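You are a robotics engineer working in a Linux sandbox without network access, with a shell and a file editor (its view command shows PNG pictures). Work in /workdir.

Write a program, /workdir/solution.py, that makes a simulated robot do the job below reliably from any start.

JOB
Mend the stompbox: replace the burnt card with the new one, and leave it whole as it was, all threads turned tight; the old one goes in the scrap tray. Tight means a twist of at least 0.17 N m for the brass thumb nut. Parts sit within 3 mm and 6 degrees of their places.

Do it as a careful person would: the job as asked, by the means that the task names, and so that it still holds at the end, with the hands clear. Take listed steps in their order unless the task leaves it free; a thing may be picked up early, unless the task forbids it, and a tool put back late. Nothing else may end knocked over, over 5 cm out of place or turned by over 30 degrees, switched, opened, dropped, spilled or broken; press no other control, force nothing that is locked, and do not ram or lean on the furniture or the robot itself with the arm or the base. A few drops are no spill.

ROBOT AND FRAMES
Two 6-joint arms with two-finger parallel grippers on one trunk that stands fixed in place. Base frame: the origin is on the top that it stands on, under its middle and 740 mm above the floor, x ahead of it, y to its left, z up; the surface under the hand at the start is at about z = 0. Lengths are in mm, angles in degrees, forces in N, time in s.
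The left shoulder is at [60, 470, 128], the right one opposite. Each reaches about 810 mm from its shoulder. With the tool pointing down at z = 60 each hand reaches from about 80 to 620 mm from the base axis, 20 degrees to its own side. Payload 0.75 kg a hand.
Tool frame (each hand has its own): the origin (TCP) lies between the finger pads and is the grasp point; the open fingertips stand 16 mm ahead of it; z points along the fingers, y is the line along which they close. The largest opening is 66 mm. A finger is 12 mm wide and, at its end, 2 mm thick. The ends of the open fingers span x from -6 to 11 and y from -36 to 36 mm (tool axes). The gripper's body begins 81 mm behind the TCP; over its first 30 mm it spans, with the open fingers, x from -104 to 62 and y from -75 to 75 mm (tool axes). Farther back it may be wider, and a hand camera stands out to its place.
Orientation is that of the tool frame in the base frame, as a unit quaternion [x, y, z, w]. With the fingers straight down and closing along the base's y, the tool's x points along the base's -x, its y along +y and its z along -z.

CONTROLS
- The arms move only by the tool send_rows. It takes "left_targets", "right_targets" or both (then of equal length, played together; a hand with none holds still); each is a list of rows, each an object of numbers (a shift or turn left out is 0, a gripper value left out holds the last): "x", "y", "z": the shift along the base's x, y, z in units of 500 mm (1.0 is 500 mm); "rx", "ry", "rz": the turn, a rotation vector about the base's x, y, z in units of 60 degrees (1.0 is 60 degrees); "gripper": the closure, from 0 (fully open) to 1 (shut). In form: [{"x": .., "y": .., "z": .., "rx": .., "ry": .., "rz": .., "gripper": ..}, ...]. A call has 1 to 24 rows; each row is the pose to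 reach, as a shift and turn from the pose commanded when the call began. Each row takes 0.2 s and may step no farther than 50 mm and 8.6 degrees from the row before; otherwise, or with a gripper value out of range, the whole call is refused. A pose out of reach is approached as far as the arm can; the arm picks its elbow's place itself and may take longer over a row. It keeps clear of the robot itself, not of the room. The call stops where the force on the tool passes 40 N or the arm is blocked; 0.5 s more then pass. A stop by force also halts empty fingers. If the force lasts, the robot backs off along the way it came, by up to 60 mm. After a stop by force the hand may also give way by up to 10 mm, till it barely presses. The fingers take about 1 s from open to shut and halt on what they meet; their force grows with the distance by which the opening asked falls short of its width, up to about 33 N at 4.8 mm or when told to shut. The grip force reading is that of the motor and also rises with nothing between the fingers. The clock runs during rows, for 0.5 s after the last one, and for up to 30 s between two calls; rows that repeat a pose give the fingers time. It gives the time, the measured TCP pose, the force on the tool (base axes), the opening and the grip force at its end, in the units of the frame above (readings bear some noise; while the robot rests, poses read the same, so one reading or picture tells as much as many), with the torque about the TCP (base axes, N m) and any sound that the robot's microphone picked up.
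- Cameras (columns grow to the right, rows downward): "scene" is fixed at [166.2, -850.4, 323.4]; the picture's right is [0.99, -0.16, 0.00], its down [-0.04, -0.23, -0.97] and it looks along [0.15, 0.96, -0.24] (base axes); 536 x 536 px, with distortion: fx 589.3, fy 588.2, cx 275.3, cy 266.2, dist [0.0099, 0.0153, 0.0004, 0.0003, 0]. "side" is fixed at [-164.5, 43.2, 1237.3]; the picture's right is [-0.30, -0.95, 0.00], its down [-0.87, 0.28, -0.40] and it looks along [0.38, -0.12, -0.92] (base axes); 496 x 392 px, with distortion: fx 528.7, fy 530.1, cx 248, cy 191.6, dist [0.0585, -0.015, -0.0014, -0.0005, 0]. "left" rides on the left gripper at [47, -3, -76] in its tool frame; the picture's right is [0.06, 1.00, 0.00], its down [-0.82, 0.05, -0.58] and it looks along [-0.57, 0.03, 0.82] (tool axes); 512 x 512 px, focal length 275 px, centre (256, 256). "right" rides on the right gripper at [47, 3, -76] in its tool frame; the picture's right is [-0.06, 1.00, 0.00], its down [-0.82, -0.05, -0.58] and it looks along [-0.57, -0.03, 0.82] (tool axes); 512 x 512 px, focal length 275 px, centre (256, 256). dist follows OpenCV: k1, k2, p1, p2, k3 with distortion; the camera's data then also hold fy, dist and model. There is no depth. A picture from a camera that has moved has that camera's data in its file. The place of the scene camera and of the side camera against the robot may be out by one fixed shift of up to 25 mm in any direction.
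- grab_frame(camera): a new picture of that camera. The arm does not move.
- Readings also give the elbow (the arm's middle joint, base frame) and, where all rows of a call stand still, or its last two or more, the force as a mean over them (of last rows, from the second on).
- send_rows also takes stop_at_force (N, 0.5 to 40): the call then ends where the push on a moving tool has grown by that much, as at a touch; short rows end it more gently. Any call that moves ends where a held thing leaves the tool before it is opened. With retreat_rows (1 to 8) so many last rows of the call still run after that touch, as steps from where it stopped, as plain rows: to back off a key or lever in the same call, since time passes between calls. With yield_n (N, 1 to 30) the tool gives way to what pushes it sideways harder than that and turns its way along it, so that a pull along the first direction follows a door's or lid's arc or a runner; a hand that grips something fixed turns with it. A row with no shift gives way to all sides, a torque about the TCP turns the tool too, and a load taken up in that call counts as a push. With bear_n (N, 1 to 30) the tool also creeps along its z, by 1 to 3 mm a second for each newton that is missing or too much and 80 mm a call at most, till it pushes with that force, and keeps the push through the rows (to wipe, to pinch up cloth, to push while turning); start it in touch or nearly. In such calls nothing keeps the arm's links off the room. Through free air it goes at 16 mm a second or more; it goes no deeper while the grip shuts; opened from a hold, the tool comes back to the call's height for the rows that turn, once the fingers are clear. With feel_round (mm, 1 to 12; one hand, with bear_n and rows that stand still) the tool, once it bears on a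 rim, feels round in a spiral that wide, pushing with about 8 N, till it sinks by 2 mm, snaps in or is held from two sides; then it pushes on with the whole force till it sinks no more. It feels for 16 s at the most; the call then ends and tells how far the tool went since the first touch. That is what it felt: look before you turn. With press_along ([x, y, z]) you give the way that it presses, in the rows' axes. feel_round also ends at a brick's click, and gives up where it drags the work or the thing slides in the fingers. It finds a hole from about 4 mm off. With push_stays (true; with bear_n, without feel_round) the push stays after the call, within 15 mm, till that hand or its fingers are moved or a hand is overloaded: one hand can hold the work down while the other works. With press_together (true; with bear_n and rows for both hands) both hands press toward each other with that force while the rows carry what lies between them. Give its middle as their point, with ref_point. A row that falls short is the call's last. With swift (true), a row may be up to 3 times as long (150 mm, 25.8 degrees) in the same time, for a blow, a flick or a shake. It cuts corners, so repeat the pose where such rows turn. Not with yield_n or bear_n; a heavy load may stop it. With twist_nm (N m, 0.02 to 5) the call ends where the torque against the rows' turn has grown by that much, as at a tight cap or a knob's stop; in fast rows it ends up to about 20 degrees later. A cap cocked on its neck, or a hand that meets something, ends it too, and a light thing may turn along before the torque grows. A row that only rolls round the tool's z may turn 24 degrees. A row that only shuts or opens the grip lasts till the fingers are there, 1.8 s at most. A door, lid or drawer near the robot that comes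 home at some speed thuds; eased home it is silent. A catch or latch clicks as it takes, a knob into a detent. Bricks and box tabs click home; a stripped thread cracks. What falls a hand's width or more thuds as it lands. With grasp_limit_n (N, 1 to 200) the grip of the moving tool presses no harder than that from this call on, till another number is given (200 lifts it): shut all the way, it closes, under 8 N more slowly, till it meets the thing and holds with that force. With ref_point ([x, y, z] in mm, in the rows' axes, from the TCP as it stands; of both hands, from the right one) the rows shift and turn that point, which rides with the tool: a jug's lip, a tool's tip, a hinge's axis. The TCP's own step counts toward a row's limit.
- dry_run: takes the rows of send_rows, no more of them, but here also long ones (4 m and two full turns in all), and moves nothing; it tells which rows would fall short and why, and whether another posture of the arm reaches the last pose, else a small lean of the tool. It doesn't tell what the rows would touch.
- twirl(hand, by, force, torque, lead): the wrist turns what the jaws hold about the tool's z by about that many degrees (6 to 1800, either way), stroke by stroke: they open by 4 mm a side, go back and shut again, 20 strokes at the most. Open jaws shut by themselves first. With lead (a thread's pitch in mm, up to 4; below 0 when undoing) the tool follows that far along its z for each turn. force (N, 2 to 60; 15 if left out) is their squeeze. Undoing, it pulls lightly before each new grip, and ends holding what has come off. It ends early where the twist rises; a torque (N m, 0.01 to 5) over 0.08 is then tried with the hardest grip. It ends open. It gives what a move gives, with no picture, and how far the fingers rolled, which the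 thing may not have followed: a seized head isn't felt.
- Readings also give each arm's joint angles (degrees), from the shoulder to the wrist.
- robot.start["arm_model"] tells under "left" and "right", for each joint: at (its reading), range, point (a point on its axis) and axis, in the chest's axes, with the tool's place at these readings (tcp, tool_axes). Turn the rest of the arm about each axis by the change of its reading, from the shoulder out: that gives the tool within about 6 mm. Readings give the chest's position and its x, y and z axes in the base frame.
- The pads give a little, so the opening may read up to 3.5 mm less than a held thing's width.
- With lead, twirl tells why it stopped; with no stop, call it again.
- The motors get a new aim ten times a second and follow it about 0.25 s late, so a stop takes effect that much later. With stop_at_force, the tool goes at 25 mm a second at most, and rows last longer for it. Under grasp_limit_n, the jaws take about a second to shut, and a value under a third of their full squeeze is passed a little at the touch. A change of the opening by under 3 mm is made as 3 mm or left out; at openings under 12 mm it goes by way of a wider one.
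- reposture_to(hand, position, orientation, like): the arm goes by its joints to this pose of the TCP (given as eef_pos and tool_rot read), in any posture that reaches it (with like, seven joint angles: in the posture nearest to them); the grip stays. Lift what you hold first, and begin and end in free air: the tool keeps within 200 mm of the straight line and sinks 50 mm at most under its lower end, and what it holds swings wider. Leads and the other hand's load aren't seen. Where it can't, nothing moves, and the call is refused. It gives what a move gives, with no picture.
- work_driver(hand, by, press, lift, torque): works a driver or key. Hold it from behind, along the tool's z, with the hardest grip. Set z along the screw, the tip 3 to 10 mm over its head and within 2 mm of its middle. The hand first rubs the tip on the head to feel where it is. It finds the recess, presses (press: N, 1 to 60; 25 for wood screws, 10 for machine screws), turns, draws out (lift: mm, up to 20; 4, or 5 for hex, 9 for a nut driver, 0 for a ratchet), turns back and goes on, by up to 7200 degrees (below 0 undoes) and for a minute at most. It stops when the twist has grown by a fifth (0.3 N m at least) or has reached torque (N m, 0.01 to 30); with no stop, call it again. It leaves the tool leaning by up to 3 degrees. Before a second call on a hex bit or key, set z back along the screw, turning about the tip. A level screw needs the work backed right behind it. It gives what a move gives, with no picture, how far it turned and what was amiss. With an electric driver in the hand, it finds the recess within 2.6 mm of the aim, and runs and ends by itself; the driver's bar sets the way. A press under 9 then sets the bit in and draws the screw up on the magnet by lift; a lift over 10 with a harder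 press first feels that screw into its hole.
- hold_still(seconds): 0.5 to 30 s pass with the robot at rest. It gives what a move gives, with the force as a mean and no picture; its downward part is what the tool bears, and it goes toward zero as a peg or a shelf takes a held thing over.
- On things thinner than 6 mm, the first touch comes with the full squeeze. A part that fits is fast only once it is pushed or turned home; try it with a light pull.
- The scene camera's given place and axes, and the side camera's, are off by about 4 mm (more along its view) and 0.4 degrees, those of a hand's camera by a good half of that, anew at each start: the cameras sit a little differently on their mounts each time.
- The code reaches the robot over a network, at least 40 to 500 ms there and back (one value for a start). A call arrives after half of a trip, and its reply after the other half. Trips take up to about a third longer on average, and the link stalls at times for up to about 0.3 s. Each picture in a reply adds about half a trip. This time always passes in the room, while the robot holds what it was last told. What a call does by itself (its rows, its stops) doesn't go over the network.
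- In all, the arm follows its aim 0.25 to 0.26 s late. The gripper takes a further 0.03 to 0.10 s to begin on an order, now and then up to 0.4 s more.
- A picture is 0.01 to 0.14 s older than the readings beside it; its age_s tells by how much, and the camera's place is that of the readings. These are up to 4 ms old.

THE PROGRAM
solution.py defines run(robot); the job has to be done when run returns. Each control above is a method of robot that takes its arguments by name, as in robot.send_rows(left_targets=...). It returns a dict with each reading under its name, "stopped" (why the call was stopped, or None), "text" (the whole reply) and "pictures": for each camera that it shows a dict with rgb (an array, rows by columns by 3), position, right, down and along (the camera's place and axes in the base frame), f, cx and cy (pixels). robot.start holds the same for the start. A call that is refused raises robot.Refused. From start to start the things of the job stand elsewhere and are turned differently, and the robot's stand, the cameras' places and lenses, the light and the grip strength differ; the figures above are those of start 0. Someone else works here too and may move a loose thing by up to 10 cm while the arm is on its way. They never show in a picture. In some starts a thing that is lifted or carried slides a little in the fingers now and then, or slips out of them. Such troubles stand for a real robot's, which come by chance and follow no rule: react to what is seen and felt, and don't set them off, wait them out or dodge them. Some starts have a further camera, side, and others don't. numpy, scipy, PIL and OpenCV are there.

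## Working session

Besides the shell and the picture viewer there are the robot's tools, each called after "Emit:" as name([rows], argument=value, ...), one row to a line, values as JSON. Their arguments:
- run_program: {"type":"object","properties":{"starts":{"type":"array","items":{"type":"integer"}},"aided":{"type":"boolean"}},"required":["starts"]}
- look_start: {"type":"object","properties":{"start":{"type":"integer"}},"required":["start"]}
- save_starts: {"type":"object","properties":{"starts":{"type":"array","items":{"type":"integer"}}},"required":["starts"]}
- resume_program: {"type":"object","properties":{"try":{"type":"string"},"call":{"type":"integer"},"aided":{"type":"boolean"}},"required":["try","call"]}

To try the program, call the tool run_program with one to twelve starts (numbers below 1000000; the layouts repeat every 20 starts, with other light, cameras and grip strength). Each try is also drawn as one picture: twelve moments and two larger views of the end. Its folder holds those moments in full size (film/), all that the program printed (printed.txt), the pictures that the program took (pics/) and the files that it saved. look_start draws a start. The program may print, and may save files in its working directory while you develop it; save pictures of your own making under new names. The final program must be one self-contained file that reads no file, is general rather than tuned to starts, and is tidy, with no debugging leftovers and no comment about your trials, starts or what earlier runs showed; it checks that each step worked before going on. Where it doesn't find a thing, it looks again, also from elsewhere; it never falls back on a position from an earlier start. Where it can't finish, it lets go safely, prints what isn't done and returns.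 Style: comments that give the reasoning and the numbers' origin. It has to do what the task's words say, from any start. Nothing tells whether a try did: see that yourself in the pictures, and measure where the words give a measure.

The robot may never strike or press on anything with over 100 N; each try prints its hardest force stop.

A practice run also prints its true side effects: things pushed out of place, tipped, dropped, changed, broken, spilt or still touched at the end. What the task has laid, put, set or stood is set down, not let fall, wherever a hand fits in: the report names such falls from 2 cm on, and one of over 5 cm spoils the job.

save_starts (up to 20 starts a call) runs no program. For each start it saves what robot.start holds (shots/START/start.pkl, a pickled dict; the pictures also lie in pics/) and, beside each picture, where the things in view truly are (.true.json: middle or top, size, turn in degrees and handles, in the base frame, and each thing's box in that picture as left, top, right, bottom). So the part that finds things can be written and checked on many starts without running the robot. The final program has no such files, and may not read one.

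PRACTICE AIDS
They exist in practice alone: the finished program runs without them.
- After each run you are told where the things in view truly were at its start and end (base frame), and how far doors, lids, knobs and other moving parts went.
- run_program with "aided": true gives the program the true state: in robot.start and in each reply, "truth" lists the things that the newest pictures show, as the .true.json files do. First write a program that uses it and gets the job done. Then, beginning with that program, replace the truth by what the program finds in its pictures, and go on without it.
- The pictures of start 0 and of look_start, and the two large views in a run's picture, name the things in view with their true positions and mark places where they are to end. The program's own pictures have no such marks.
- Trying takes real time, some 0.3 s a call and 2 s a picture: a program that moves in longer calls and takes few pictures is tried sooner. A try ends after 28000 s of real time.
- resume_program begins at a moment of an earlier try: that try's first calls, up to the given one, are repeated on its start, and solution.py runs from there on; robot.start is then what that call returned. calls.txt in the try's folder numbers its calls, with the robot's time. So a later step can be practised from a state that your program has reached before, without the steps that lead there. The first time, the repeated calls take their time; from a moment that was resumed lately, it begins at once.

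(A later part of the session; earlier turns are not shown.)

View /workdir/tmp/v.png

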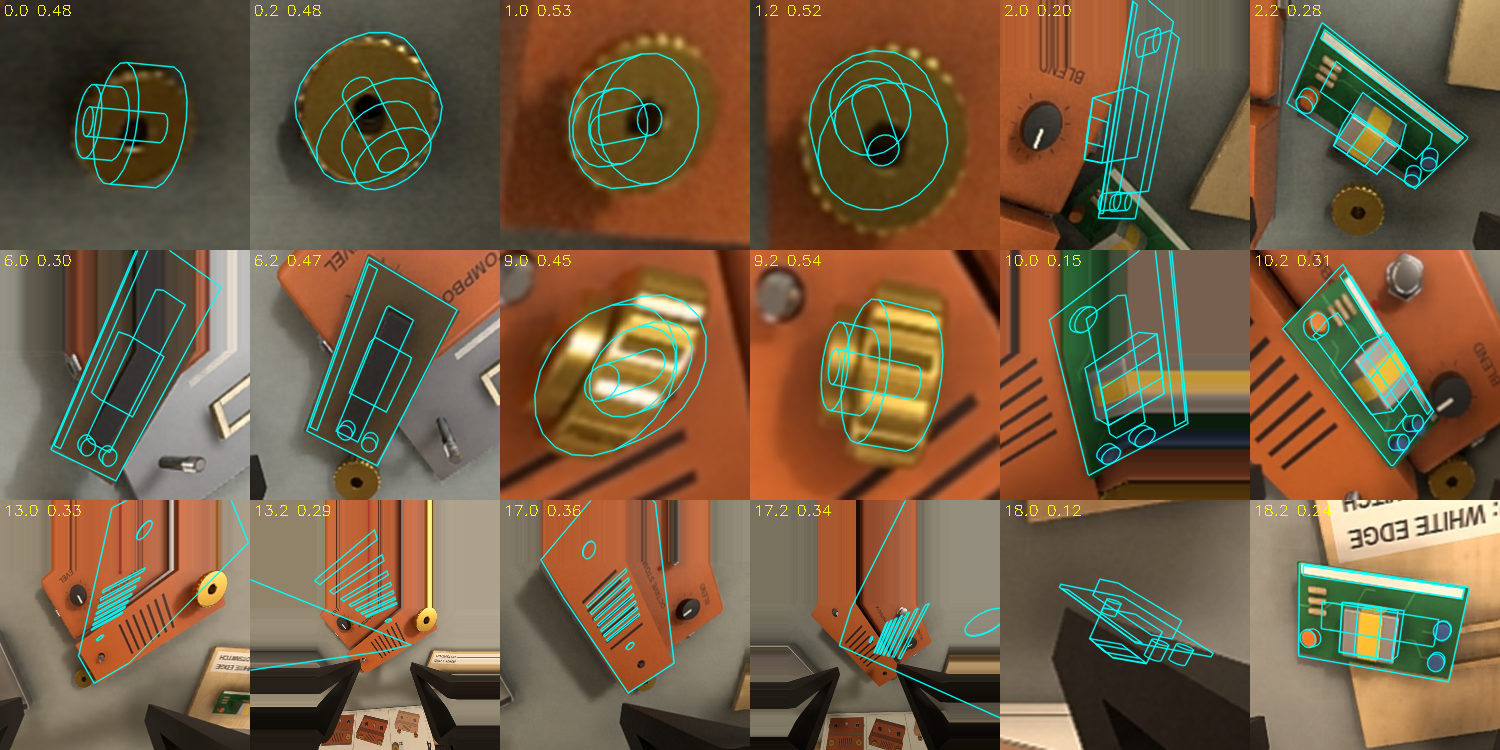

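```bash
cd /workdir; ls; wc -l src/*; cat build.sh; cat src/a_vis.py
```

```text
__pycache__
bak
build.sh
dev
pics
runs
shots
solution.py
src
start0
tmp
  344 src/a_vis.py
  140 src/b_parts.py
  102 src/b_stray.py
  174 src/c_arm.py
  250 src/d_hand.py
  433 src/e_job.py
   38 src/x_exp.py
   63 src/z_dev.py
 1544 total
#!/bin/bash
# build.sh final | build.sh dev [RUN CALL]
cd /workdir
if [ "$1" = final ]; then cat src/[a-e]_*.py | grep -v '#D$' > solution.py
else cat src/[a-e]_*.py src/x_exp.py src/z_dev.py > solution.py
  if [ -n "$2" ]; then echo "REPLAY=('$2',$3)" >> solution.py; else echo "REPLAY=()" >> solution.py; fi
fi
python -m py_compile solution.py && wc -l solution.py
from contextlib import suppress
from itertools import product

import cv2
import numpy as np
from numpy.linalg import norm
from scipy.ndimage import maximum_filter1d
from scipy.spatial.transform import Rotation


class Setback(Exception):
    """A step didn't work. The hands are cleared, and it is begun again."""


# ---------------------------------------------------------------- poses (4 x 4; mm and degrees)

def pose(xyz=(0, 0, 0), yaw=0.0, turn=None):
    """A pose from a place and either a yaw or a rotation vector."""
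    T = np.eye(4)
    T[:3, :3] = Rotation.from_rotvec((0, 0, yaw) if turn is None else turn, degrees=True).as_matrix()
    T[:3, 3] = xyz
    return T


def inv(T):
    out = np.eye(4)
    out[:3, :3] = T[:3, :3].T
    out[:3, 3] = -T[:3, :3].T @ T[:3, 3]
    return out


def apply(T, points):
    return np.asarray(points, float) @ T[:3, :3].T + T[:3, 3]


def between(A, B):
    """The shift and the turn (a rotation vector), both in base axes, that lead from pose A to pose B."""
    return np.r_[B[:3, 3] - A[:3, 3], Rotation.from_matrix(B[:3, :3] @ A[:3, :3].T).as_rotvec(degrees=True)]


def moved_by(T, change):
    out = pose(turn=change[3:]) @ T
    out[:3, 3] = T[:3, 3] + change[:3]
    return out


def turned(T, turn):
    return moved_by(T, np.r_[0, 0, 0, turn])


def raised(T, by):
    return pose((0, 0, by)) @ T


def yaw_of(T):
    return np.degrees(np.arctan2(T[1, 0] - T[0, 1], T[0, 0] + T[1, 1]))


def righting(T):
    """The turn that brings the z axis of T upright."""
    axis = np.cross(T[:3, 2], [0, 0, 1])
    return np.degrees(np.arctan2(norm(axis), T[2, 2])) * axis / (norm(axis) + 1e-9)


def wrap(angle, period=360.0):
    return (angle + period / 2) % period - period / 2


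DOWN = pose(turn=(0, 180, 0))

# ---------------------------------------------------------------- shapes

# Typical colours of the parts in the hands' pictures. Shiny faces mirror the room, so their colour is unknown.
COLOURS = {
    'table': (125, 121, 107), 'orange': (175, 88, 43), 'black': (42, 38, 34), 'brass': (135, 100, 36),
    'green': (36, 76, 42), 'white': (205, 202, 180), 'wood': (182, 150, 100), 'pale': (150, 143, 130),
    'yellow': (195, 153, 55), 'blue': (42, 66, 105), 'cream': (200, 185, 145), 'plate': (108, 104, 98),
    'tarnish': (102, 88, 48), 'burnt': (60, 48, 33), 'singed': (128, 117, 91),
    'glint': (245, 220, 125), 'unknown': (0, 0, 0),
}
NAMES = list(COLOURS)
UNKNOWN = NAMES.index('unknown')


def shade_free(rgb):
    """Log colour as two hue axes and a brightness axis; the last counts little, as shadows change it."""
    axes = np.array([[0.71, -0.71, 0.0], [0.41, 0.41, -0.82], [0.2, 0.2, 0.2]], np.float32)
    return np.log(np.asarray(rgb, np.float32) + 12.0) @ axes.T


PALETTE = shade_free([COLOURS[name] for name in NAMES])


class Solid:
    """A convex body between two level outlines (counter-clockwise), with its faces and edges.

    Its outline is searched for no farther off than scope (mm), so that it isn't mixed up with a like neighbour.
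    """

    def __init__(self, low, high, colour, scope=np.inf):
        low, high = np.asarray(low, float), np.asarray(high, float)
        self.low, self.high, n = low, high, len(low)
        ring, after = np.arange(n), (np.arange(n) + 1) % n
        normals = np.vstack([np.cross(low[after] - low, high - low),
                             np.cross(high[1] - high[0], high[2] - high[1]),
                             -np.cross(low[1] - low[0], low[2] - low[1])])
        self.normals = normals / norm(normals, axis=1, keepdims=True)
        self.offsets = np.sum(self.normals * np.vstack([low, high[:1], low[:1]]), axis=1)
        self.starts = np.vstack([high, low, low])
        self.ends = np.vstack([high[after], low[after], high])
        self.faces = np.c_[np.tile(ring, 3), np.r_[np.full(n, n), np.full(n, n + 1), (ring - 1) % n]]
        self.middle = np.vstack([low, high]).mean(axis=0)
        self.radius = norm(np.vstack([low, high]) - self.middle, axis=1).max()
        self.colour = NAMES.index(colour)
        self.scope = scope


def block(x, y, long, wide, z0, z1, colour, scope=np.inf, bevel=0.0):
    """A block whose top is smaller than its foot by bevel on every side."""
    corners = np.array([[-1, -1, 0], [1, -1, 0], [1, 1, 0], [-1, 1, 0]])
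    half = np.array([long / 2, wide / 2, 0])
    return Solid(corners * half + [x, y, z0], corners * (half - bevel) + [x, y, z1], colour, scope)


def drum(x, y, r0, r1, z0, z1, colour, scope=np.inf):
    """A round body, as a prism of 20 sides that lie as much inside the circle as outside it."""
    a = np.radians(np.arange(0, 360, 18))
    ring = 1.006 * np.c_[np.cos(a), np.sin(a), 0 * a]
    return Solid(r0 * ring + [x, y, z0], r1 * ring + [x, y, z1], colour, scope)


def placed(shape, T, scope=np.inf):
    return [Solid(apply(T, solid.low), apply(T, solid.high), NAMES[solid.colour], min(solid.scope, scope)) for solid in shape]


def cast(shape, eyes, rays, depth, colour):
    """Lower depth and set colour wherever a ray meets a solid of the shape sooner."""
    eyes = np.broadcast_to(eyes, rays.shape)
    length2 = np.sum(rays * rays, axis=1)
    for solid in shape:
        to = solid.middle - eyes
        near = np.flatnonzero(np.sum(to * to, axis=1) - np.sum(rays * to, axis=1) ** 2 / length2 < solid.radius ** 2)
        if len(near):
            slope = rays[near] @ solid.normals.T
            t = (solid.offsets - eyes[near] @ solid.normals.T) / np.where(np.abs(slope) < 1e-9, 1e-9, slope)
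            enter = np.where(slope < 0, t, 0).max(axis=1)
            hit = (enter < np.where(slope >= 0, t, 1e6).min(axis=1)) & (enter < depth[near])
            depth[near[hit]], colour[near[hit]] = enter[hit], solid.colour


def swatches(shape, counts):
    """Spots of the shape as seen from above, so many of each colour; 'table' spots lie within 12 mm round it."""
    corners = np.vstack([solid.starts for solid in shape])
    spots = np.random.default_rng(0).uniform(corners.min(axis=0) - 12, corners.max(axis=0) + 12, (8000, 3))
    spots[:, 2] = 200
    depth, colour = np.full(len(spots), 1e6), np.zeros(len(spots), int)
    cast(shape, spots, np.tile([0.0, 0.0, -1.0], (len(spots), 1)), depth, colour)
    spots[:, 2] = np.where(depth < 1e6, 200 - depth, corners[:, 2].max() / 2)
    return {name: spots[colour == NAMES.index(name)][:count] for name, count in counts.items()}


# ---------------------------------------------------------------- fitting a shape to a picture

class Fit:
    """A fitted pose, the share and number of outline points that found their edge, and the pose's spread."""

    def __init__(self, T, share=0.0, count=0, spread=(np.inf,) * 6):
        self.T, self.share, self.count, self.spread = T, share, count, np.array(spread)


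class View:
    """A picture of a hand's camera. All poses given to it are in the camera's frame.

    front lists what the hand brings into the picture (its fingers and its part), as pairs of shape and pose.
    """

    def __init__(self, picture):
        self.f, self.centre = picture['f'], np.array([picture['cx'], picture['cy']]) - 0.5
        self.size = np.array(picture['rgb'].shape[1::-1])
        self.smooth = cv2.GaussianBlur(picture['rgb'].astype(np.float32), (0, 0), 0.6)
        self.logs, self.likes = shade_free(cv2.GaussianBlur(self.smooth, (0, 0), 1.2)), {}
        self.read = pose(picture['position'])
        u, _, vt = np.linalg.svd(np.array([picture['right'], picture['down'], picture['along']]).T)
        self.read[:3, :3] = u @ vt
        self.front = []

    def pixels(self, points):
        return points[..., :2] / np.maximum(points[..., 2:], 1e-3) * self.f + self.centre

    def within(self, pixels, margin):
        return np.all((pixels > margin) & (pixels < self.size - 1 - margin), axis=-1)

    def sample(self, pixels):
        x, y = np.moveaxis(pixels.astype(np.float32), -1, 0)
        return cv2.remap(self.smooth, x, y, cv2.INTER_LINEAR, borderMode=cv2.BORDER_REPLICATE)

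    def cast(self, pixels, scene):
        """Depth and colour of the nearest solid of the scene at each pixel."""
        rays = np.c_[(pixels - self.centre) / self.f, np.ones(len(pixels))]
        depth, colour = np.full(len(pixels), 1e6), np.zeros(len(pixels), int)
        for shape, T in scene:
            cast(shape, inv(T)[:3, 3], rays @ T[:3, :3], depth, colour)
        return depth, colour

    def clear(self):
        """For each pixel, whether the hand leaves it free; the picture's border counts as hidden."""
        x, y = np.meshgrid(np.arange(4, self.size[0], 8), np.arange(4, self.size[1], 8))
        free = (self.cast(np.c_[x.ravel(), y.ravel()], self.front)[0] > 1e5).reshape(x.shape)
        free = cv2.resize(free.astype(np.float32), tuple(map(int, self.size))) > 0.8
        free[[0, -1]] = free[:, [0, -1]] = False
        return free

    def likeness(self, name):
        """For each pixel, how like that colour it is, from 0 to 1."""
        if name not in self.likes:
            # The light's cast changes a hue by about 0.05 and a shadow the brightness by up to 0.4;
            # a sheen pales a colour by up to a third of its distance from the table's grey.
            colour = PALETTE[NAMES.index(name)]
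            a, b = (colour - PALETTE[0])[:2]
            vivid = np.hypot(a, b)
            axes = np.array([[a, b, 0], [-b, a, 0], [0, 0, vivid]]) / vivid
            spread = [0.12 + 0.25 * vivid, 0.11, 0.22 if name in ('white', 'burnt') else 0.45]
            apart = norm((self.logs - colour) @ axes.T / spread, axis=2)
            self.likes[name] = np.clip(2 - apart, 0, 1)
            if name == 'brass':
                self.likes[name] = np.maximum(self.likes[name], self.likeness('glint'))
        return self.likes[name]

    def search(self, spots, T, radius, turn, step):
        """Scores and poses, best first, at which the picture shows the spots' colours, shifting in T's plane.

        The first colour is the part's own: 'table' and 'black' spots may show any other. Bare table scores below 0.
        """
        free, own = self.clear(), self.likeness(next(iter(spots)))
        votes = {name: np.dstack([0.15 - own if name in ('table', 'black') else self.likeness(name) - 0.45,
                                  np.ones_like(own)]) * free[..., None] for name in spots}
        size = max(norm(points[:, :2], axis=1).max() for points in spots.values())
        shifts = np.mgrid[-radius:radius + 0.1:step, -radius:radius + 0.1:step, 0:1].reshape(3, -1).T @ T[:3, :3].T
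        if radius > size:
            shifts = shifts[self.within(self.pixels(T[:3, 3] + shifts), 0)]
        yaws = np.linspace(-turn, turn, 1 + 2 * int(np.ceil(np.radians(turn) * size / step / 1.3)))
        sums = np.zeros((len(yaws), len(shifts), 2))
        for total, yaw in zip(sums, yaws):
            for name, points in spots.items():
                at = self.pixels((apply(T @ pose(yaw=yaw), points) + shifts[:, None]).astype(np.float32))
                at = np.clip(np.rint(at), 0, self.size - 1).astype(int)
                total += votes[name][at[..., 1], at[..., 0]].sum(axis=1)
        found, best = [], sums[..., 0].max(axis=0)
        while len(found) < 3 and best.max(initial=0) > 0:
            k = best.argmax()
            j = sums[:, k, 0].argmax()
            # The score is the mean over the spots in sight, reckoned as half of them at least.
            found.append((best[k] / max(sums[j, k, 1], sum(map(len, spots.values())) / 2), pose(shifts[k]) @ T @ pose(yaw=yaws[j])))
            best[norm(shifts - shifts[k], axis=1) < size] = 0
        return found

    def outline(self, shape, T, others, reach):
        """Points 3 px apart on the shape's visible outlines, the normal at each and the colour step across it."""
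        eye = inv(T)[:3, 3]
        points, along, middles = [np.zeros((0, 3))], [np.zeros((0, 3))], [np.zeros((0, 3))]
        for solid in shape:
            scale = self.f / norm(solid.middle - eye)
            if solid.colour == UNKNOWN or solid.scope * scale < max(reach - 2, 2.5):
                continue
            facing = solid.normals @ eye > solid.offsets
            rim = facing[solid.faces[:, 0]] != facing[solid.faces[:, 1]]
            a, b = solid.starts[rim], solid.ends[rim]
            length = norm(b - a, axis=1)
            count = np.floor(length * scale / 3 + 0.7).astype(int)
            edge = np.repeat(np.arange(len(a)), count)
            share = (np.arange(len(edge)) - np.repeat(np.cumsum(count) - count, count) + 0.5) / count[edge]
            points.append(a[edge] + share[:, None] * (b - a)[edge])
            along.append((b - a)[edge] / length[edge, None])
            middles.append(np.tile(solid.middle, (len(edge), 1)))
        points, along, middles = np.vstack(points), np.vstack(along), np.vstack(middles)
        seen = apply(T, points)
        at = self.pixels(seen)
        tangent = self.pixels(apply(T, points + 0.1 * along)) - at
        normal = tangent[:, ::-1] * [1, -1] / (norm(tangent, axis=1, keepdims=True) + 1e-9)
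        normal *= np.sign(np.sum(normal * (at - self.pixels(apply(T, middles))), axis=1))[:, None]
        keep = self.within(at, 4) & (seen[:, 2] > 20)
        points, seen, at, normal = points[keep], seen[keep], at[keep], normal[keep]
        # Only a plain step counts: one colour for some 1.5 px on either side, and nothing in front.
        probes = np.vstack([at + s * normal for s in (-0.05, -1.2, 0.3, 1.8)])
        depth, colour = (v.reshape(4, -1) for v in self.cast(probes, [(shape, T), *others, *self.front]))
        step = PALETTE[colour[2]] - PALETTE[colour[0]]
        keep = ((np.minimum(depth[0], depth[2]) > seen[:, 2] - 1.5) & (colour[0] == colour[1])
                & (colour[2] == colour[3]) & np.all(colour != UNKNOWN, axis=0) & (norm(step, axis=1) > 0.12))
        return points[keep], normal[keep], step[keep]

    def edges(self, at, normal, step, reach):
        """How far along its normal each expected edge is found, and how clearly (1: as expected)."""
        s = np.arange(-reach - 2.0, reach + 2.1, 0.5)
        tangent = normal[:, ::-1] * [1, -1]
        line = at[:, None] + s[None, :, None] * normal[:, None]
        rgb = sum(self.sample(line + k * tangent[:, None]) for k in (-1, 0, 1)) / 3
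        logs = shade_free(rgb)
        size = norm(step, axis=1)[:, None]
        change = logs[:, 7:-1] - logs[:, 1:-7]
        match = np.einsum('nsk,nk->ns', change, step) / size
        astray = np.sqrt(np.maximum(np.sum(change ** 2, axis=2) - match ** 2, 0))
        clear = (match - 0.6 * astray) / size
        s = s[4:-4]
        best = np.argmax(np.minimum(clear, 0.6 + 0.2 * clear) * (1 - 0.4 * (s / reach) ** 2), axis=1)
        rows = np.arange(len(at))
        # The log picks the edge but shifts it to the dark side; the mean place of the plain change doesn't.
        window = np.clip(best[:, None] + 4 + np.arange(-4, 5), 0, rgb.shape[1] - 1)
        local = rgb[rows[:, None], window]
        rise = np.maximum(np.einsum('nsk,nk->ns', np.diff(local, axis=1), local[:, -1] - local[:, 0]), 0) ** 2
        return s[best] + rise @ (np.arange(8) * 0.5 - 1.75) / (rise.sum(axis=1) + 1e-9), clear[rows, best]

    def fit(self, shape, T, slack, reaches, pivot, others=()):
        """Move the shape from T till its outlines lie on the picture's edges, searched within each reach (px).

        slack is how far T may be out (mm along and degrees about the shape's axes, at pivot).
        """
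        start, moved = T @ pose(pivot), np.zeros(6)
        prior = np.diag(1 / np.square(np.array(slack, float)))
        result = Fit(T)
        for reach in reaches:
            points, normal, step = self.outline(shape, T, others, reach)
            if len(points) < 12:
                result = Fit(T)
                continue
            at = self.pixels(apply(T, points))
            offset, clear = self.edges(at, normal, step, reach)
            found = at + offset[:, None] * normal
            trust = np.clip((clear - 0.12) / 0.3, 0, 1)
            for scale in np.geomspace(reach / 2, max(reach / 8, 0.4), 5):
                seen = apply(T, points)
                miss = np.sum((found - self.pixels(seen)) * normal, axis=1)
                pull = np.c_[normal, -np.sum(normal * seen[:, :2], axis=1) / seen[:, 2]] * self.f / seen[:, 2:]
                pull = pull @ start[:3, :3]
                lever = (seen - apply(T, pivot)) @ start[:3, :3]
                J = np.c_[pull, np.radians(np.cross(lever, pull))]
                # Neighbours share their errors, so a point counts as 1.5 px of noise.
                weight = trust / (1 + (miss / scale) ** 2) ** 2 / 1.5 ** 2
                H = J.T @ (J * weight[:, None]) + prior
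                moved += np.linalg.solve(H, J.T @ (weight * miss) - prior @ moved)
                T = start @ pose(moved[:3], turn=moved[3:]) @ pose(-np.asarray(pivot, float))
            good = (clear > 0.2) & (np.abs(miss) < 1.0)
            result = Fit(T, good.mean(), int(good.sum()), np.sqrt(np.diag(np.linalg.inv(H))))
            result.dbg = (points, normal, found, trust, miss, good)  #D
        return result
```

```bash
cd /workdir; cat src/b_parts.py; cat src/b_stray.py
```

```text
# ---------------------------------------------------------------- the parts (mm, measured in close pictures)

def fingers(opening):
    """The two fingertips in the tool's frame, and a rough bound on the rest of the fingers."""
    rings = np.array([[[-48, 9, -70], [34, 9, -70], [34, 66, -70], [-48, 66, -70]],
                      [[-15.7, 4.2, -24], [15.8, 4.2, -24], [15.8, 24.1, -24], [-15.7, 24.1, -24]],
                      [[-0.7, 0, 16], [9.1, 0, 16], [9.1, 2.2, 16], [-0.7, 2.2, 16]]]) + [0, opening / 2, 0]
    shape = []
    for side in (-1, 1):
        root, middle, tip = (rings * [1, side, 1])[:, ::side]
        shape += [Solid(root, middle, 'unknown'), Solid(middle, tip, 'black')]
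    return shape


# The box's frame lies on the table under its middle, with x along it and y from the footswitch to the cover.
BODY = [block(0, -30.07, 149.8, 65.6, 12, 24.4, 'orange'), block(0, -30.07, 149.8, 65.6, 24.4, 27.4, 'orange', bevel=3),
        block(0, 0, 150, 126, 5, 9, 'plate', 0), block(0, 2.8, 150, 0.4, 9, 20, 'unknown'),
        drum(0, -39, 8, 5, 27, 42, 'unknown')]
SOCKET = []
for sign in (-1, 1):
    BODY += [drum(47.05 * sign, -30.05, 9, 8.4, 27.4, 40, 'black'), drum(56 * sign, 33, 3.3, 3.3, 9, 57, 'unknown'),
             block(47.05 * sign, -26.05, 1.5, 7.3, 40, 40.05, 'white', 2)]
    SOCKET += [block(0, 33 + 7.1 * sign, 57, 2.7, 14.8, 16, 'cream', 2), block(27.1 * sign, 33, 2.7, 11.5, 14.8, 16, 'cream', 2)]
# The gap between body and cover is too dark to show an edge.
GAP = [block(0, 5, 150, 8, 9, 11.5, 'unknown')]

# Each loose part's frame lies under its middle, with the axes that it has on the box.
COVER = [block(0, 0, 150, 51.8, 1, 37.8, 'orange')] + [drum(x, 0, 4.2, 4.2, 37.8, 38, 'unknown') for x in (-56, 56)]
COVER += [block(x, 0, 2.4, 33.8, 37.8, 38, 'black', 2) for x in range(-24, 25, 8)]
# The nut's knurled side mirrors what it stands on, so it shows against the bench but not against the cover.
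NUT = [drum(0, 0, 12.5, 12.5, 4.2, 14.2, 'tarnish', 3), drum(0, 0, 12.5, 12.1, 14.2, 16.5, 'brass')]
NUT_TOP = [drum(0, 0, 12.1, 12.1, 16.4, 16.5, 'brass'), drum(0, 0, 12.5, 12.5, 4.2, 15, 'unknown')]
NUT_WHOLE = [drum(0, 0, 7.5, 7.5, 0, 6, 'brass'), drum(0, 0, 12.4, 12.4, 6, 16.5, 'brass'), drum(0, 0, 3, 3, -0.1, 16.6, 'black')]
STUD = [drum(0, 0, 3, 3, 0, 9.2, 'plate'), drum(0, 0, 3, 2.2, 9.2, 10, 'plate'), drum(0, 0, 5, 5, 0, 0.2, 'unknown')]
BOTH_CARDS = [block(0, 2.1, 21.7, 17.7, 9.7, 25.2, 'unknown'), block(0, 0, 50.3, 10.3, 0, 8.1, 'black', 2)]
BOTH_CARDS += [drum(-28.1, y, 3.4, 3.4, 9.7, 16.5, 'blue', 3) for y in (-1.9, 10.2)]
NEW_CARD = BOTH_CARDS + [block(0, 0, 70, 36, 8.1, 9.7, 'green'), block(0, -15.7, 66.4, 3.5, 9.7, 9.75, 'white', 3),
                         block(0, 2.1, 21.7, 17.7, 25.2, 25.3, 'pale', 2), block(0, 2.1, 9.1, 17.9, 25.3, 25.5, 'yellow', 3),
                         drum(28.1, 9.2, 3.5, 3.5, 9.7, 16.1, 'orange', 3)]
BURNT_CARD = BOTH_CARDS + [block(0, 0, 70, 36, 8.1, 9.7, 'burnt'), block(0, -15.7, 66.4, 3.5, 9.7, 9.75, 'singed', 2)]
BOARD = [block(0, -12, 129.8, 119.8, -9.7, -0.7, 'wood')]
TRAY = [block(0, y, 140, 6, 0, 25, 'unknown') for y in (-52, 52)] + [block(0, 0, 140, 110, 0, 4, 'table')]
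TRAY += [block(x, 0, 6, 110, 0, 25, 'unknown') for x in (-67, 67)]

SEAT = pose((0, 33, 9))
NUT_SEATS = [pose((x, 33, 47)) for x in (-56, 56)]


class Thing:
    """A part, and its pose as a hand last saw it.

    period is the turn after which it looks the same (0 if round), least the share of its outline that has to be found.
    """

    def __init__(self, name, shape, colours, period=360, least=0.62):
        self.name, self.colours, self.period, self.least = name, colours, period, least
        self.pose, self.sighting, self.astray = None, None, False
        self.reshape(shape)

    def reshape(self, shape):
        self.shape, self.spots = shape, {name: spots for name, spots in swatches(shape, self.colours).items() if len(spots)}
        self.vented = sum(NAMES[solid.colour] == 'black' for solid in shape) >= 7
        corners = np.vstack([solid.starts for solid in shape])
        self.low, self.high = corners.min(axis=0), corners.max(axis=0)
        self.pivot = np.r_[(self.low + self.high)[:2] / 2, 0.3 * self.low[2] + 0.7 * self.high[2]]
        self.size = norm((self.high - self.low)[:2]) / 2
        self.bounds = self.low + np.mgrid[0:1:7j, 0:1:3j, 0:2].reshape(3, -1).T * (self.high - self.low)

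    def gaps(self, points):
        """How far these points lie outside the part's footprint."""
        local = apply(inv(self.pose), points)[..., :2]
        beyond = np.maximum(self.low[:2] - local, local - self.high[:2])
        return np.where(beyond.max(axis=-1) > 0, norm(np.maximum(beyond, 0), axis=-1), beyond.max(axis=-1))

    def fit(self, view, T, reaches, slack=(8, 8, 8, 4, 4, 6), others=()):
        # A round top says little about its tilt and nothing about its turn.
        slack = slack if self.period else (*slack[:3], 0.7, 0.7, 0.01)
        fit = view.fit(self.shape, T, slack, reaches, self.pivot, others)
        if self.vented and 0.4 < fit.share < 0.9:
            # The cover's vents are 8 mm apart, and a fit can lock on to them one out.
            shifted = [view.fit(self.shape, fit.T @ pose((x, 0, 0)), slack, (5, 3, 2), self.pivot, others) for x in (-8, 8)]
            fit = max([fit, *shifted], key=lambda other: other.share)
        return fit

    def believes(self, fit):
        return fit.share >= self.least and fit.count >= 35 and fit.spread[:2].max() < 1.5

    def find(self, view, T, radius):
        """The fit of the part within radius of T, or None. The nearest and cheapest guesses come first."""
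        step = max(1.5, self.size / 30)

        def refined(T):
            return [self.fit(view, near, (12, 8, 5, 3, 2))
                    for _, near in view.search(self.spots, T, 8 * step, 12 * bool(self.period), step)[:1]]

        fits = [self.fit(view, T, (6, 4, 2))]
        if fits[0].share < 0.85 or not self.believes(fits[0]):
            fits += refined(T)
        if not any(map(self.believes, fits)):
            wide = self.period / 2 if radius > 50 else 15 * bool(self.period)
            for _, place in view.search(self.spots, T, radius, wide, max(4.0, 3 * step)):
                fits += [fit for yaw in range(0, self.period or 1, 90) for fit in refined(place @ pose(yaw=yaw))]
        return max(filter(self.believes, fits), key=lambda fit: fit.share * fit.count, default=None)


class Tray(Thing):
    """Its shiny walls have no steady colour, so it is known by four straight, sharp edges round a plain grey floor."""

    def find(self, view, T, radius):
        reach = 2 * (radius // 2) + 90
        y, x = np.mgrid[-reach:reach + 1:2, -reach:reach + 1:2]
        at = view.pixels(apply(T, np.dstack([x, y, np.full_like(x, 25)]))).astype(np.float32)
        # A plan of the rim's plane, at 2 mm a pixel.
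        logs, free = (cv2.remap(np.float32(image), at, None, cv2.INTER_LINEAR) for image in (view.logs, view.clear()))
        free = cv2.erode(np.float32(free > 0.9), np.ones((7, 7)))
        vivid = cv2.dilate(np.float32(norm((logs - PALETTE[0])[..., :2], axis=2) > 0.25), np.ones((3, 3)))
        slope = np.dstack([cv2.Sobel(logs[..., 2], -1, *order) for order in ((1, 0), (0, 1))]) / 0.15
        busy = np.maximum(vivid, np.clip(norm(slope, axis=2) - 0.5, 0, 1))

        def mean(image, turn, xs, ys, least):
            kernel = np.zeros((91, 91), np.float32)
            kernel[tuple(np.rint(45 + np.array(list(product(xs, ys))) @ turn.T / 2).astype(int).T[::-1])] = 1
            total, seen = (cv2.filter2D(np.float32(part), -1, kernel / kernel.sum()) for part in (image * free, free))
            return total / np.maximum(seen, least)

        scores = []
        for yaw in range(0, 180, 4):
            turn = pose(yaw=yaw)[:2, :2]
            steep = np.abs(slope @ turn)
            edges = cv2.dilate(np.clip(steep - 2 * steep[..., ::-1] - 0.5, 0, 1), np.ones((3, 3))) * (1 - vivid[..., None])
            scores.append((mean(edges[..., 0], turn, (-69, 69), range(-45, 46), 0.7)
                           + mean(edges[..., 1], turn, range(-60, 61), (-54, 54), 0.7)) / 2
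                          - mean(busy, turn, range(-44, 45, 2), range(-30, 31, 2), 0.3))
        scores = np.array(scores) * (np.hypot(x, y) <= radius)
        k, row, column = np.unravel_index(scores.argmax(), scores.shape)
        say('tray score %.2f' % scores.max())  #D
        # The tray scores 0.7 to 1, the leaflet's panels and the box's plate up to 0.5.
        return Fit(T @ pose((x[row, column], y[row, column], 0), wrap(4 * k, 180))) if scores.max() > 0.6 else None


# ---------------------------------------------------------------- finding a part that has fallen

class Relief:
    """The height of the known things over the bench, 3 mm apart; each counts as 3 mm wider than it is."""

    def __init__(self, things):
        self.things = things
        x, y = np.mgrid[0:660:3, -480:480:3]
        spots = np.c_[x.ravel(), y.ravel(), np.full(x.size, 200.0)]
        depth = np.full(len(spots), 200.0)
        for thing in things:
            down = np.tile(-thing.pose[2, :3], (len(spots), 1))
            cast(thing.shape, apply(inv(thing.pose), spots), down, depth, np.zeros(len(spots), int))
        self.heights = cv2.dilate(200 - depth.reshape(x.shape), np.ones((3, 3)))

    def under(self, points):
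        cells = np.clip(np.rint((points[..., :2] - (0, -480)) / 3), 0, np.array(self.heights.shape) - 1).astype(int)
        return self.heights[cells[..., 0], cells[..., 1]]

    def clearance(self, points):
        return (points[..., 2] - self.under(points)).min(axis=-1)


class Stray:
    """What a part looks like from all sides: 150 spots and their colours for each of 200 directions."""

    def __init__(self, shape, pivot):
        rng = np.random.default_rng(0)
        z, round_ = np.linspace(-1, 1, 200), 2.39996 * np.arange(200)
        self.directions = np.c_[np.sqrt(1 - z * z) * np.cos(round_), np.sqrt(1 - z * z) * np.sin(round_), z]
        corners = np.vstack([solid.starts for solid in shape]) - pivot
        self.size, self.pivot = norm(corners, axis=1).max(), pivot
        spots, colours, areas = [], [], []
        for direction in self.directions:
            across = np.linalg.svd(direction[None])[2][1:]
            eyes = pivot + 200 * direction + rng.uniform(-self.size, self.size, (2500, 2)) @ across
            depth, colour = np.full(len(eyes), 1e6), np.zeros(len(eyes), int)
            cast(shape, eyes, np.tile(-direction, (len(eyes), 1)), depth, colour)
            hits = np.resize(np.flatnonzero(depth < 1e6), 150)
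            spots.append(eyes[hits] - depth[hits, None] * direction - pivot)
            colours.append(colour[hits])
            areas.append(np.mean(depth < 1e6))
        self.spots, self.colours, self.areas = np.array(spots, np.float32), np.array(colours), np.array(areas)
        self.hull = np.vstack(spots)[::500]

    def votes(self, view, camera, relief):
        """For each colour and pixel, how much better that colour explains it than the known things do."""
        x, y = np.meshgrid(np.arange(4, view.size[0], 8), np.arange(4, view.size[1], 8))
        scene = [(thing.shape, inv(camera) @ thing.pose) for thing in relief.things]
        expected = view.cast(np.c_[x.ravel(), y.ravel()], scene)[1].reshape(x.shape)
        known = np.full(view.logs.shape[:2], 0.45, np.float32)
        for colour in set(expected.ravel()) - {0, UNKNOWN}:
            near = cv2.resize(cv2.dilate(np.float32(expected == colour), np.ones((5, 5))), tuple(map(int, view.size)))
            known = np.maximum(known, near * view.likeness(NAMES[colour]))
        votes, free = np.zeros((len(NAMES), *known.shape), np.float32), view.clear()
        for colour in set(self.colours.ravel()) - {UNKNOWN}:
            votes[colour] = (view.likeness(NAMES[colour]) - known) * free
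        return votes

    def locate(self, view, camera, relief, near, radius, keep_turn=False):
        """The pose at which the part best explains the picture, and the mean vote for it (0.55 at best).

        Many random poses within radius of near are tried, at rest on the relief, and the best ones climb from there.
        """
        rng, votes = np.random.default_rng(0), self.votes(view, camera, relief)

        def judge(turns, middles):
            R = turns.as_matrix().astype(np.float32).transpose(0, 2, 1)
            eyes = turns.apply(camera[:3, 3] - middles, inverse=True)
            k = np.argmax(eyes @ self.directions.T, axis=1)
            seen = self.spots[k] @ (R @ np.float32(camera[:3, :3])) + np.float32(apply(inv(camera), middles))[:, None]
            at = np.clip(np.rint(view.pixels(seen)), 0, view.size - 1).astype(int)
            mean = votes[self.colours[k], at[..., 1], at[..., 0]].mean(axis=1)
            # Most parts land upright. The readings' heights are good to 10 mm.
            gap = relief.clearance(self.hull @ R + middles[:, None])
            doubt = 0.015 * (1 - R[:, 2, 2]) + 0.005 * np.maximum(np.abs(gap - 2) - 10, 0)
            doubt += 0.005 * np.maximum(norm(middles[:, :2] - centre[:2], axis=1) - radius - 10, 0)
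            return (mean - doubt) * self.areas[k] / np.sum(eyes ** 2, axis=1), mean

        centre, count = apply(near, self.pivot), 2000 if keep_turn else 40000
        middles = centre + rng.uniform(-radius, radius, (count, 3)) * [1, 1, keep_turn]
        turns = Rotation.from_matrix(near[:3, :3])
        if keep_turn:
            turns = Rotation.from_rotvec(rng.normal(0, 0.1, (count, 3))) * turns
        else:
            tilts = rng.normal(0, 1, (count, 3)) * [1, 1, 0] * rng.choice([0.05, 0.3, 2.0], (count, 1))
            turns = Rotation.from_rotvec(tilts) * Rotation.from_rotvec(rng.uniform(-np.pi, np.pi, (count, 1)) * [0, 0, 1])
            middles[:, 2] -= relief.clearance(self.hull @ turns.as_matrix().transpose(0, 2, 1) + middles[:, None])
        for kept, step in zip(np.geomspace(400, 12, 22).astype(int), np.geomspace(5, 0.25, 22)):
            worth, mean = judge(turns, middles)
            # Each of the best poses leaves only its best variant, so that unlike poses stay in the race.
            best = np.arange(len(worth)) if len(worth) == count else worth.reshape(-1, 24).argmax(axis=1) + np.arange(0, len(worth), 24)
            best = best[np.argsort(-worth[best])[:kept]]
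            found = pose(middles[best[0]], turn=turns[best[0]].as_rotvec(degrees=True)) @ pose(-self.pivot), mean[best[0]]
            change = rng.normal(0, step, (kept, 24, 7)) * (rng.random((kept, 24, 7)) < 0.5)
            change[:, 0] = 0
            change, best = change.reshape(-1, 7), np.repeat(best, 24)
            middles = middles[best] + change[:, :3] + change[:, 6:] * (middles[best] - camera[:3, 3]) / 60
            turns = Rotation.from_rotvec(change[:, 3:6] / self.size * 1.5) * turns[best]
        return found
```

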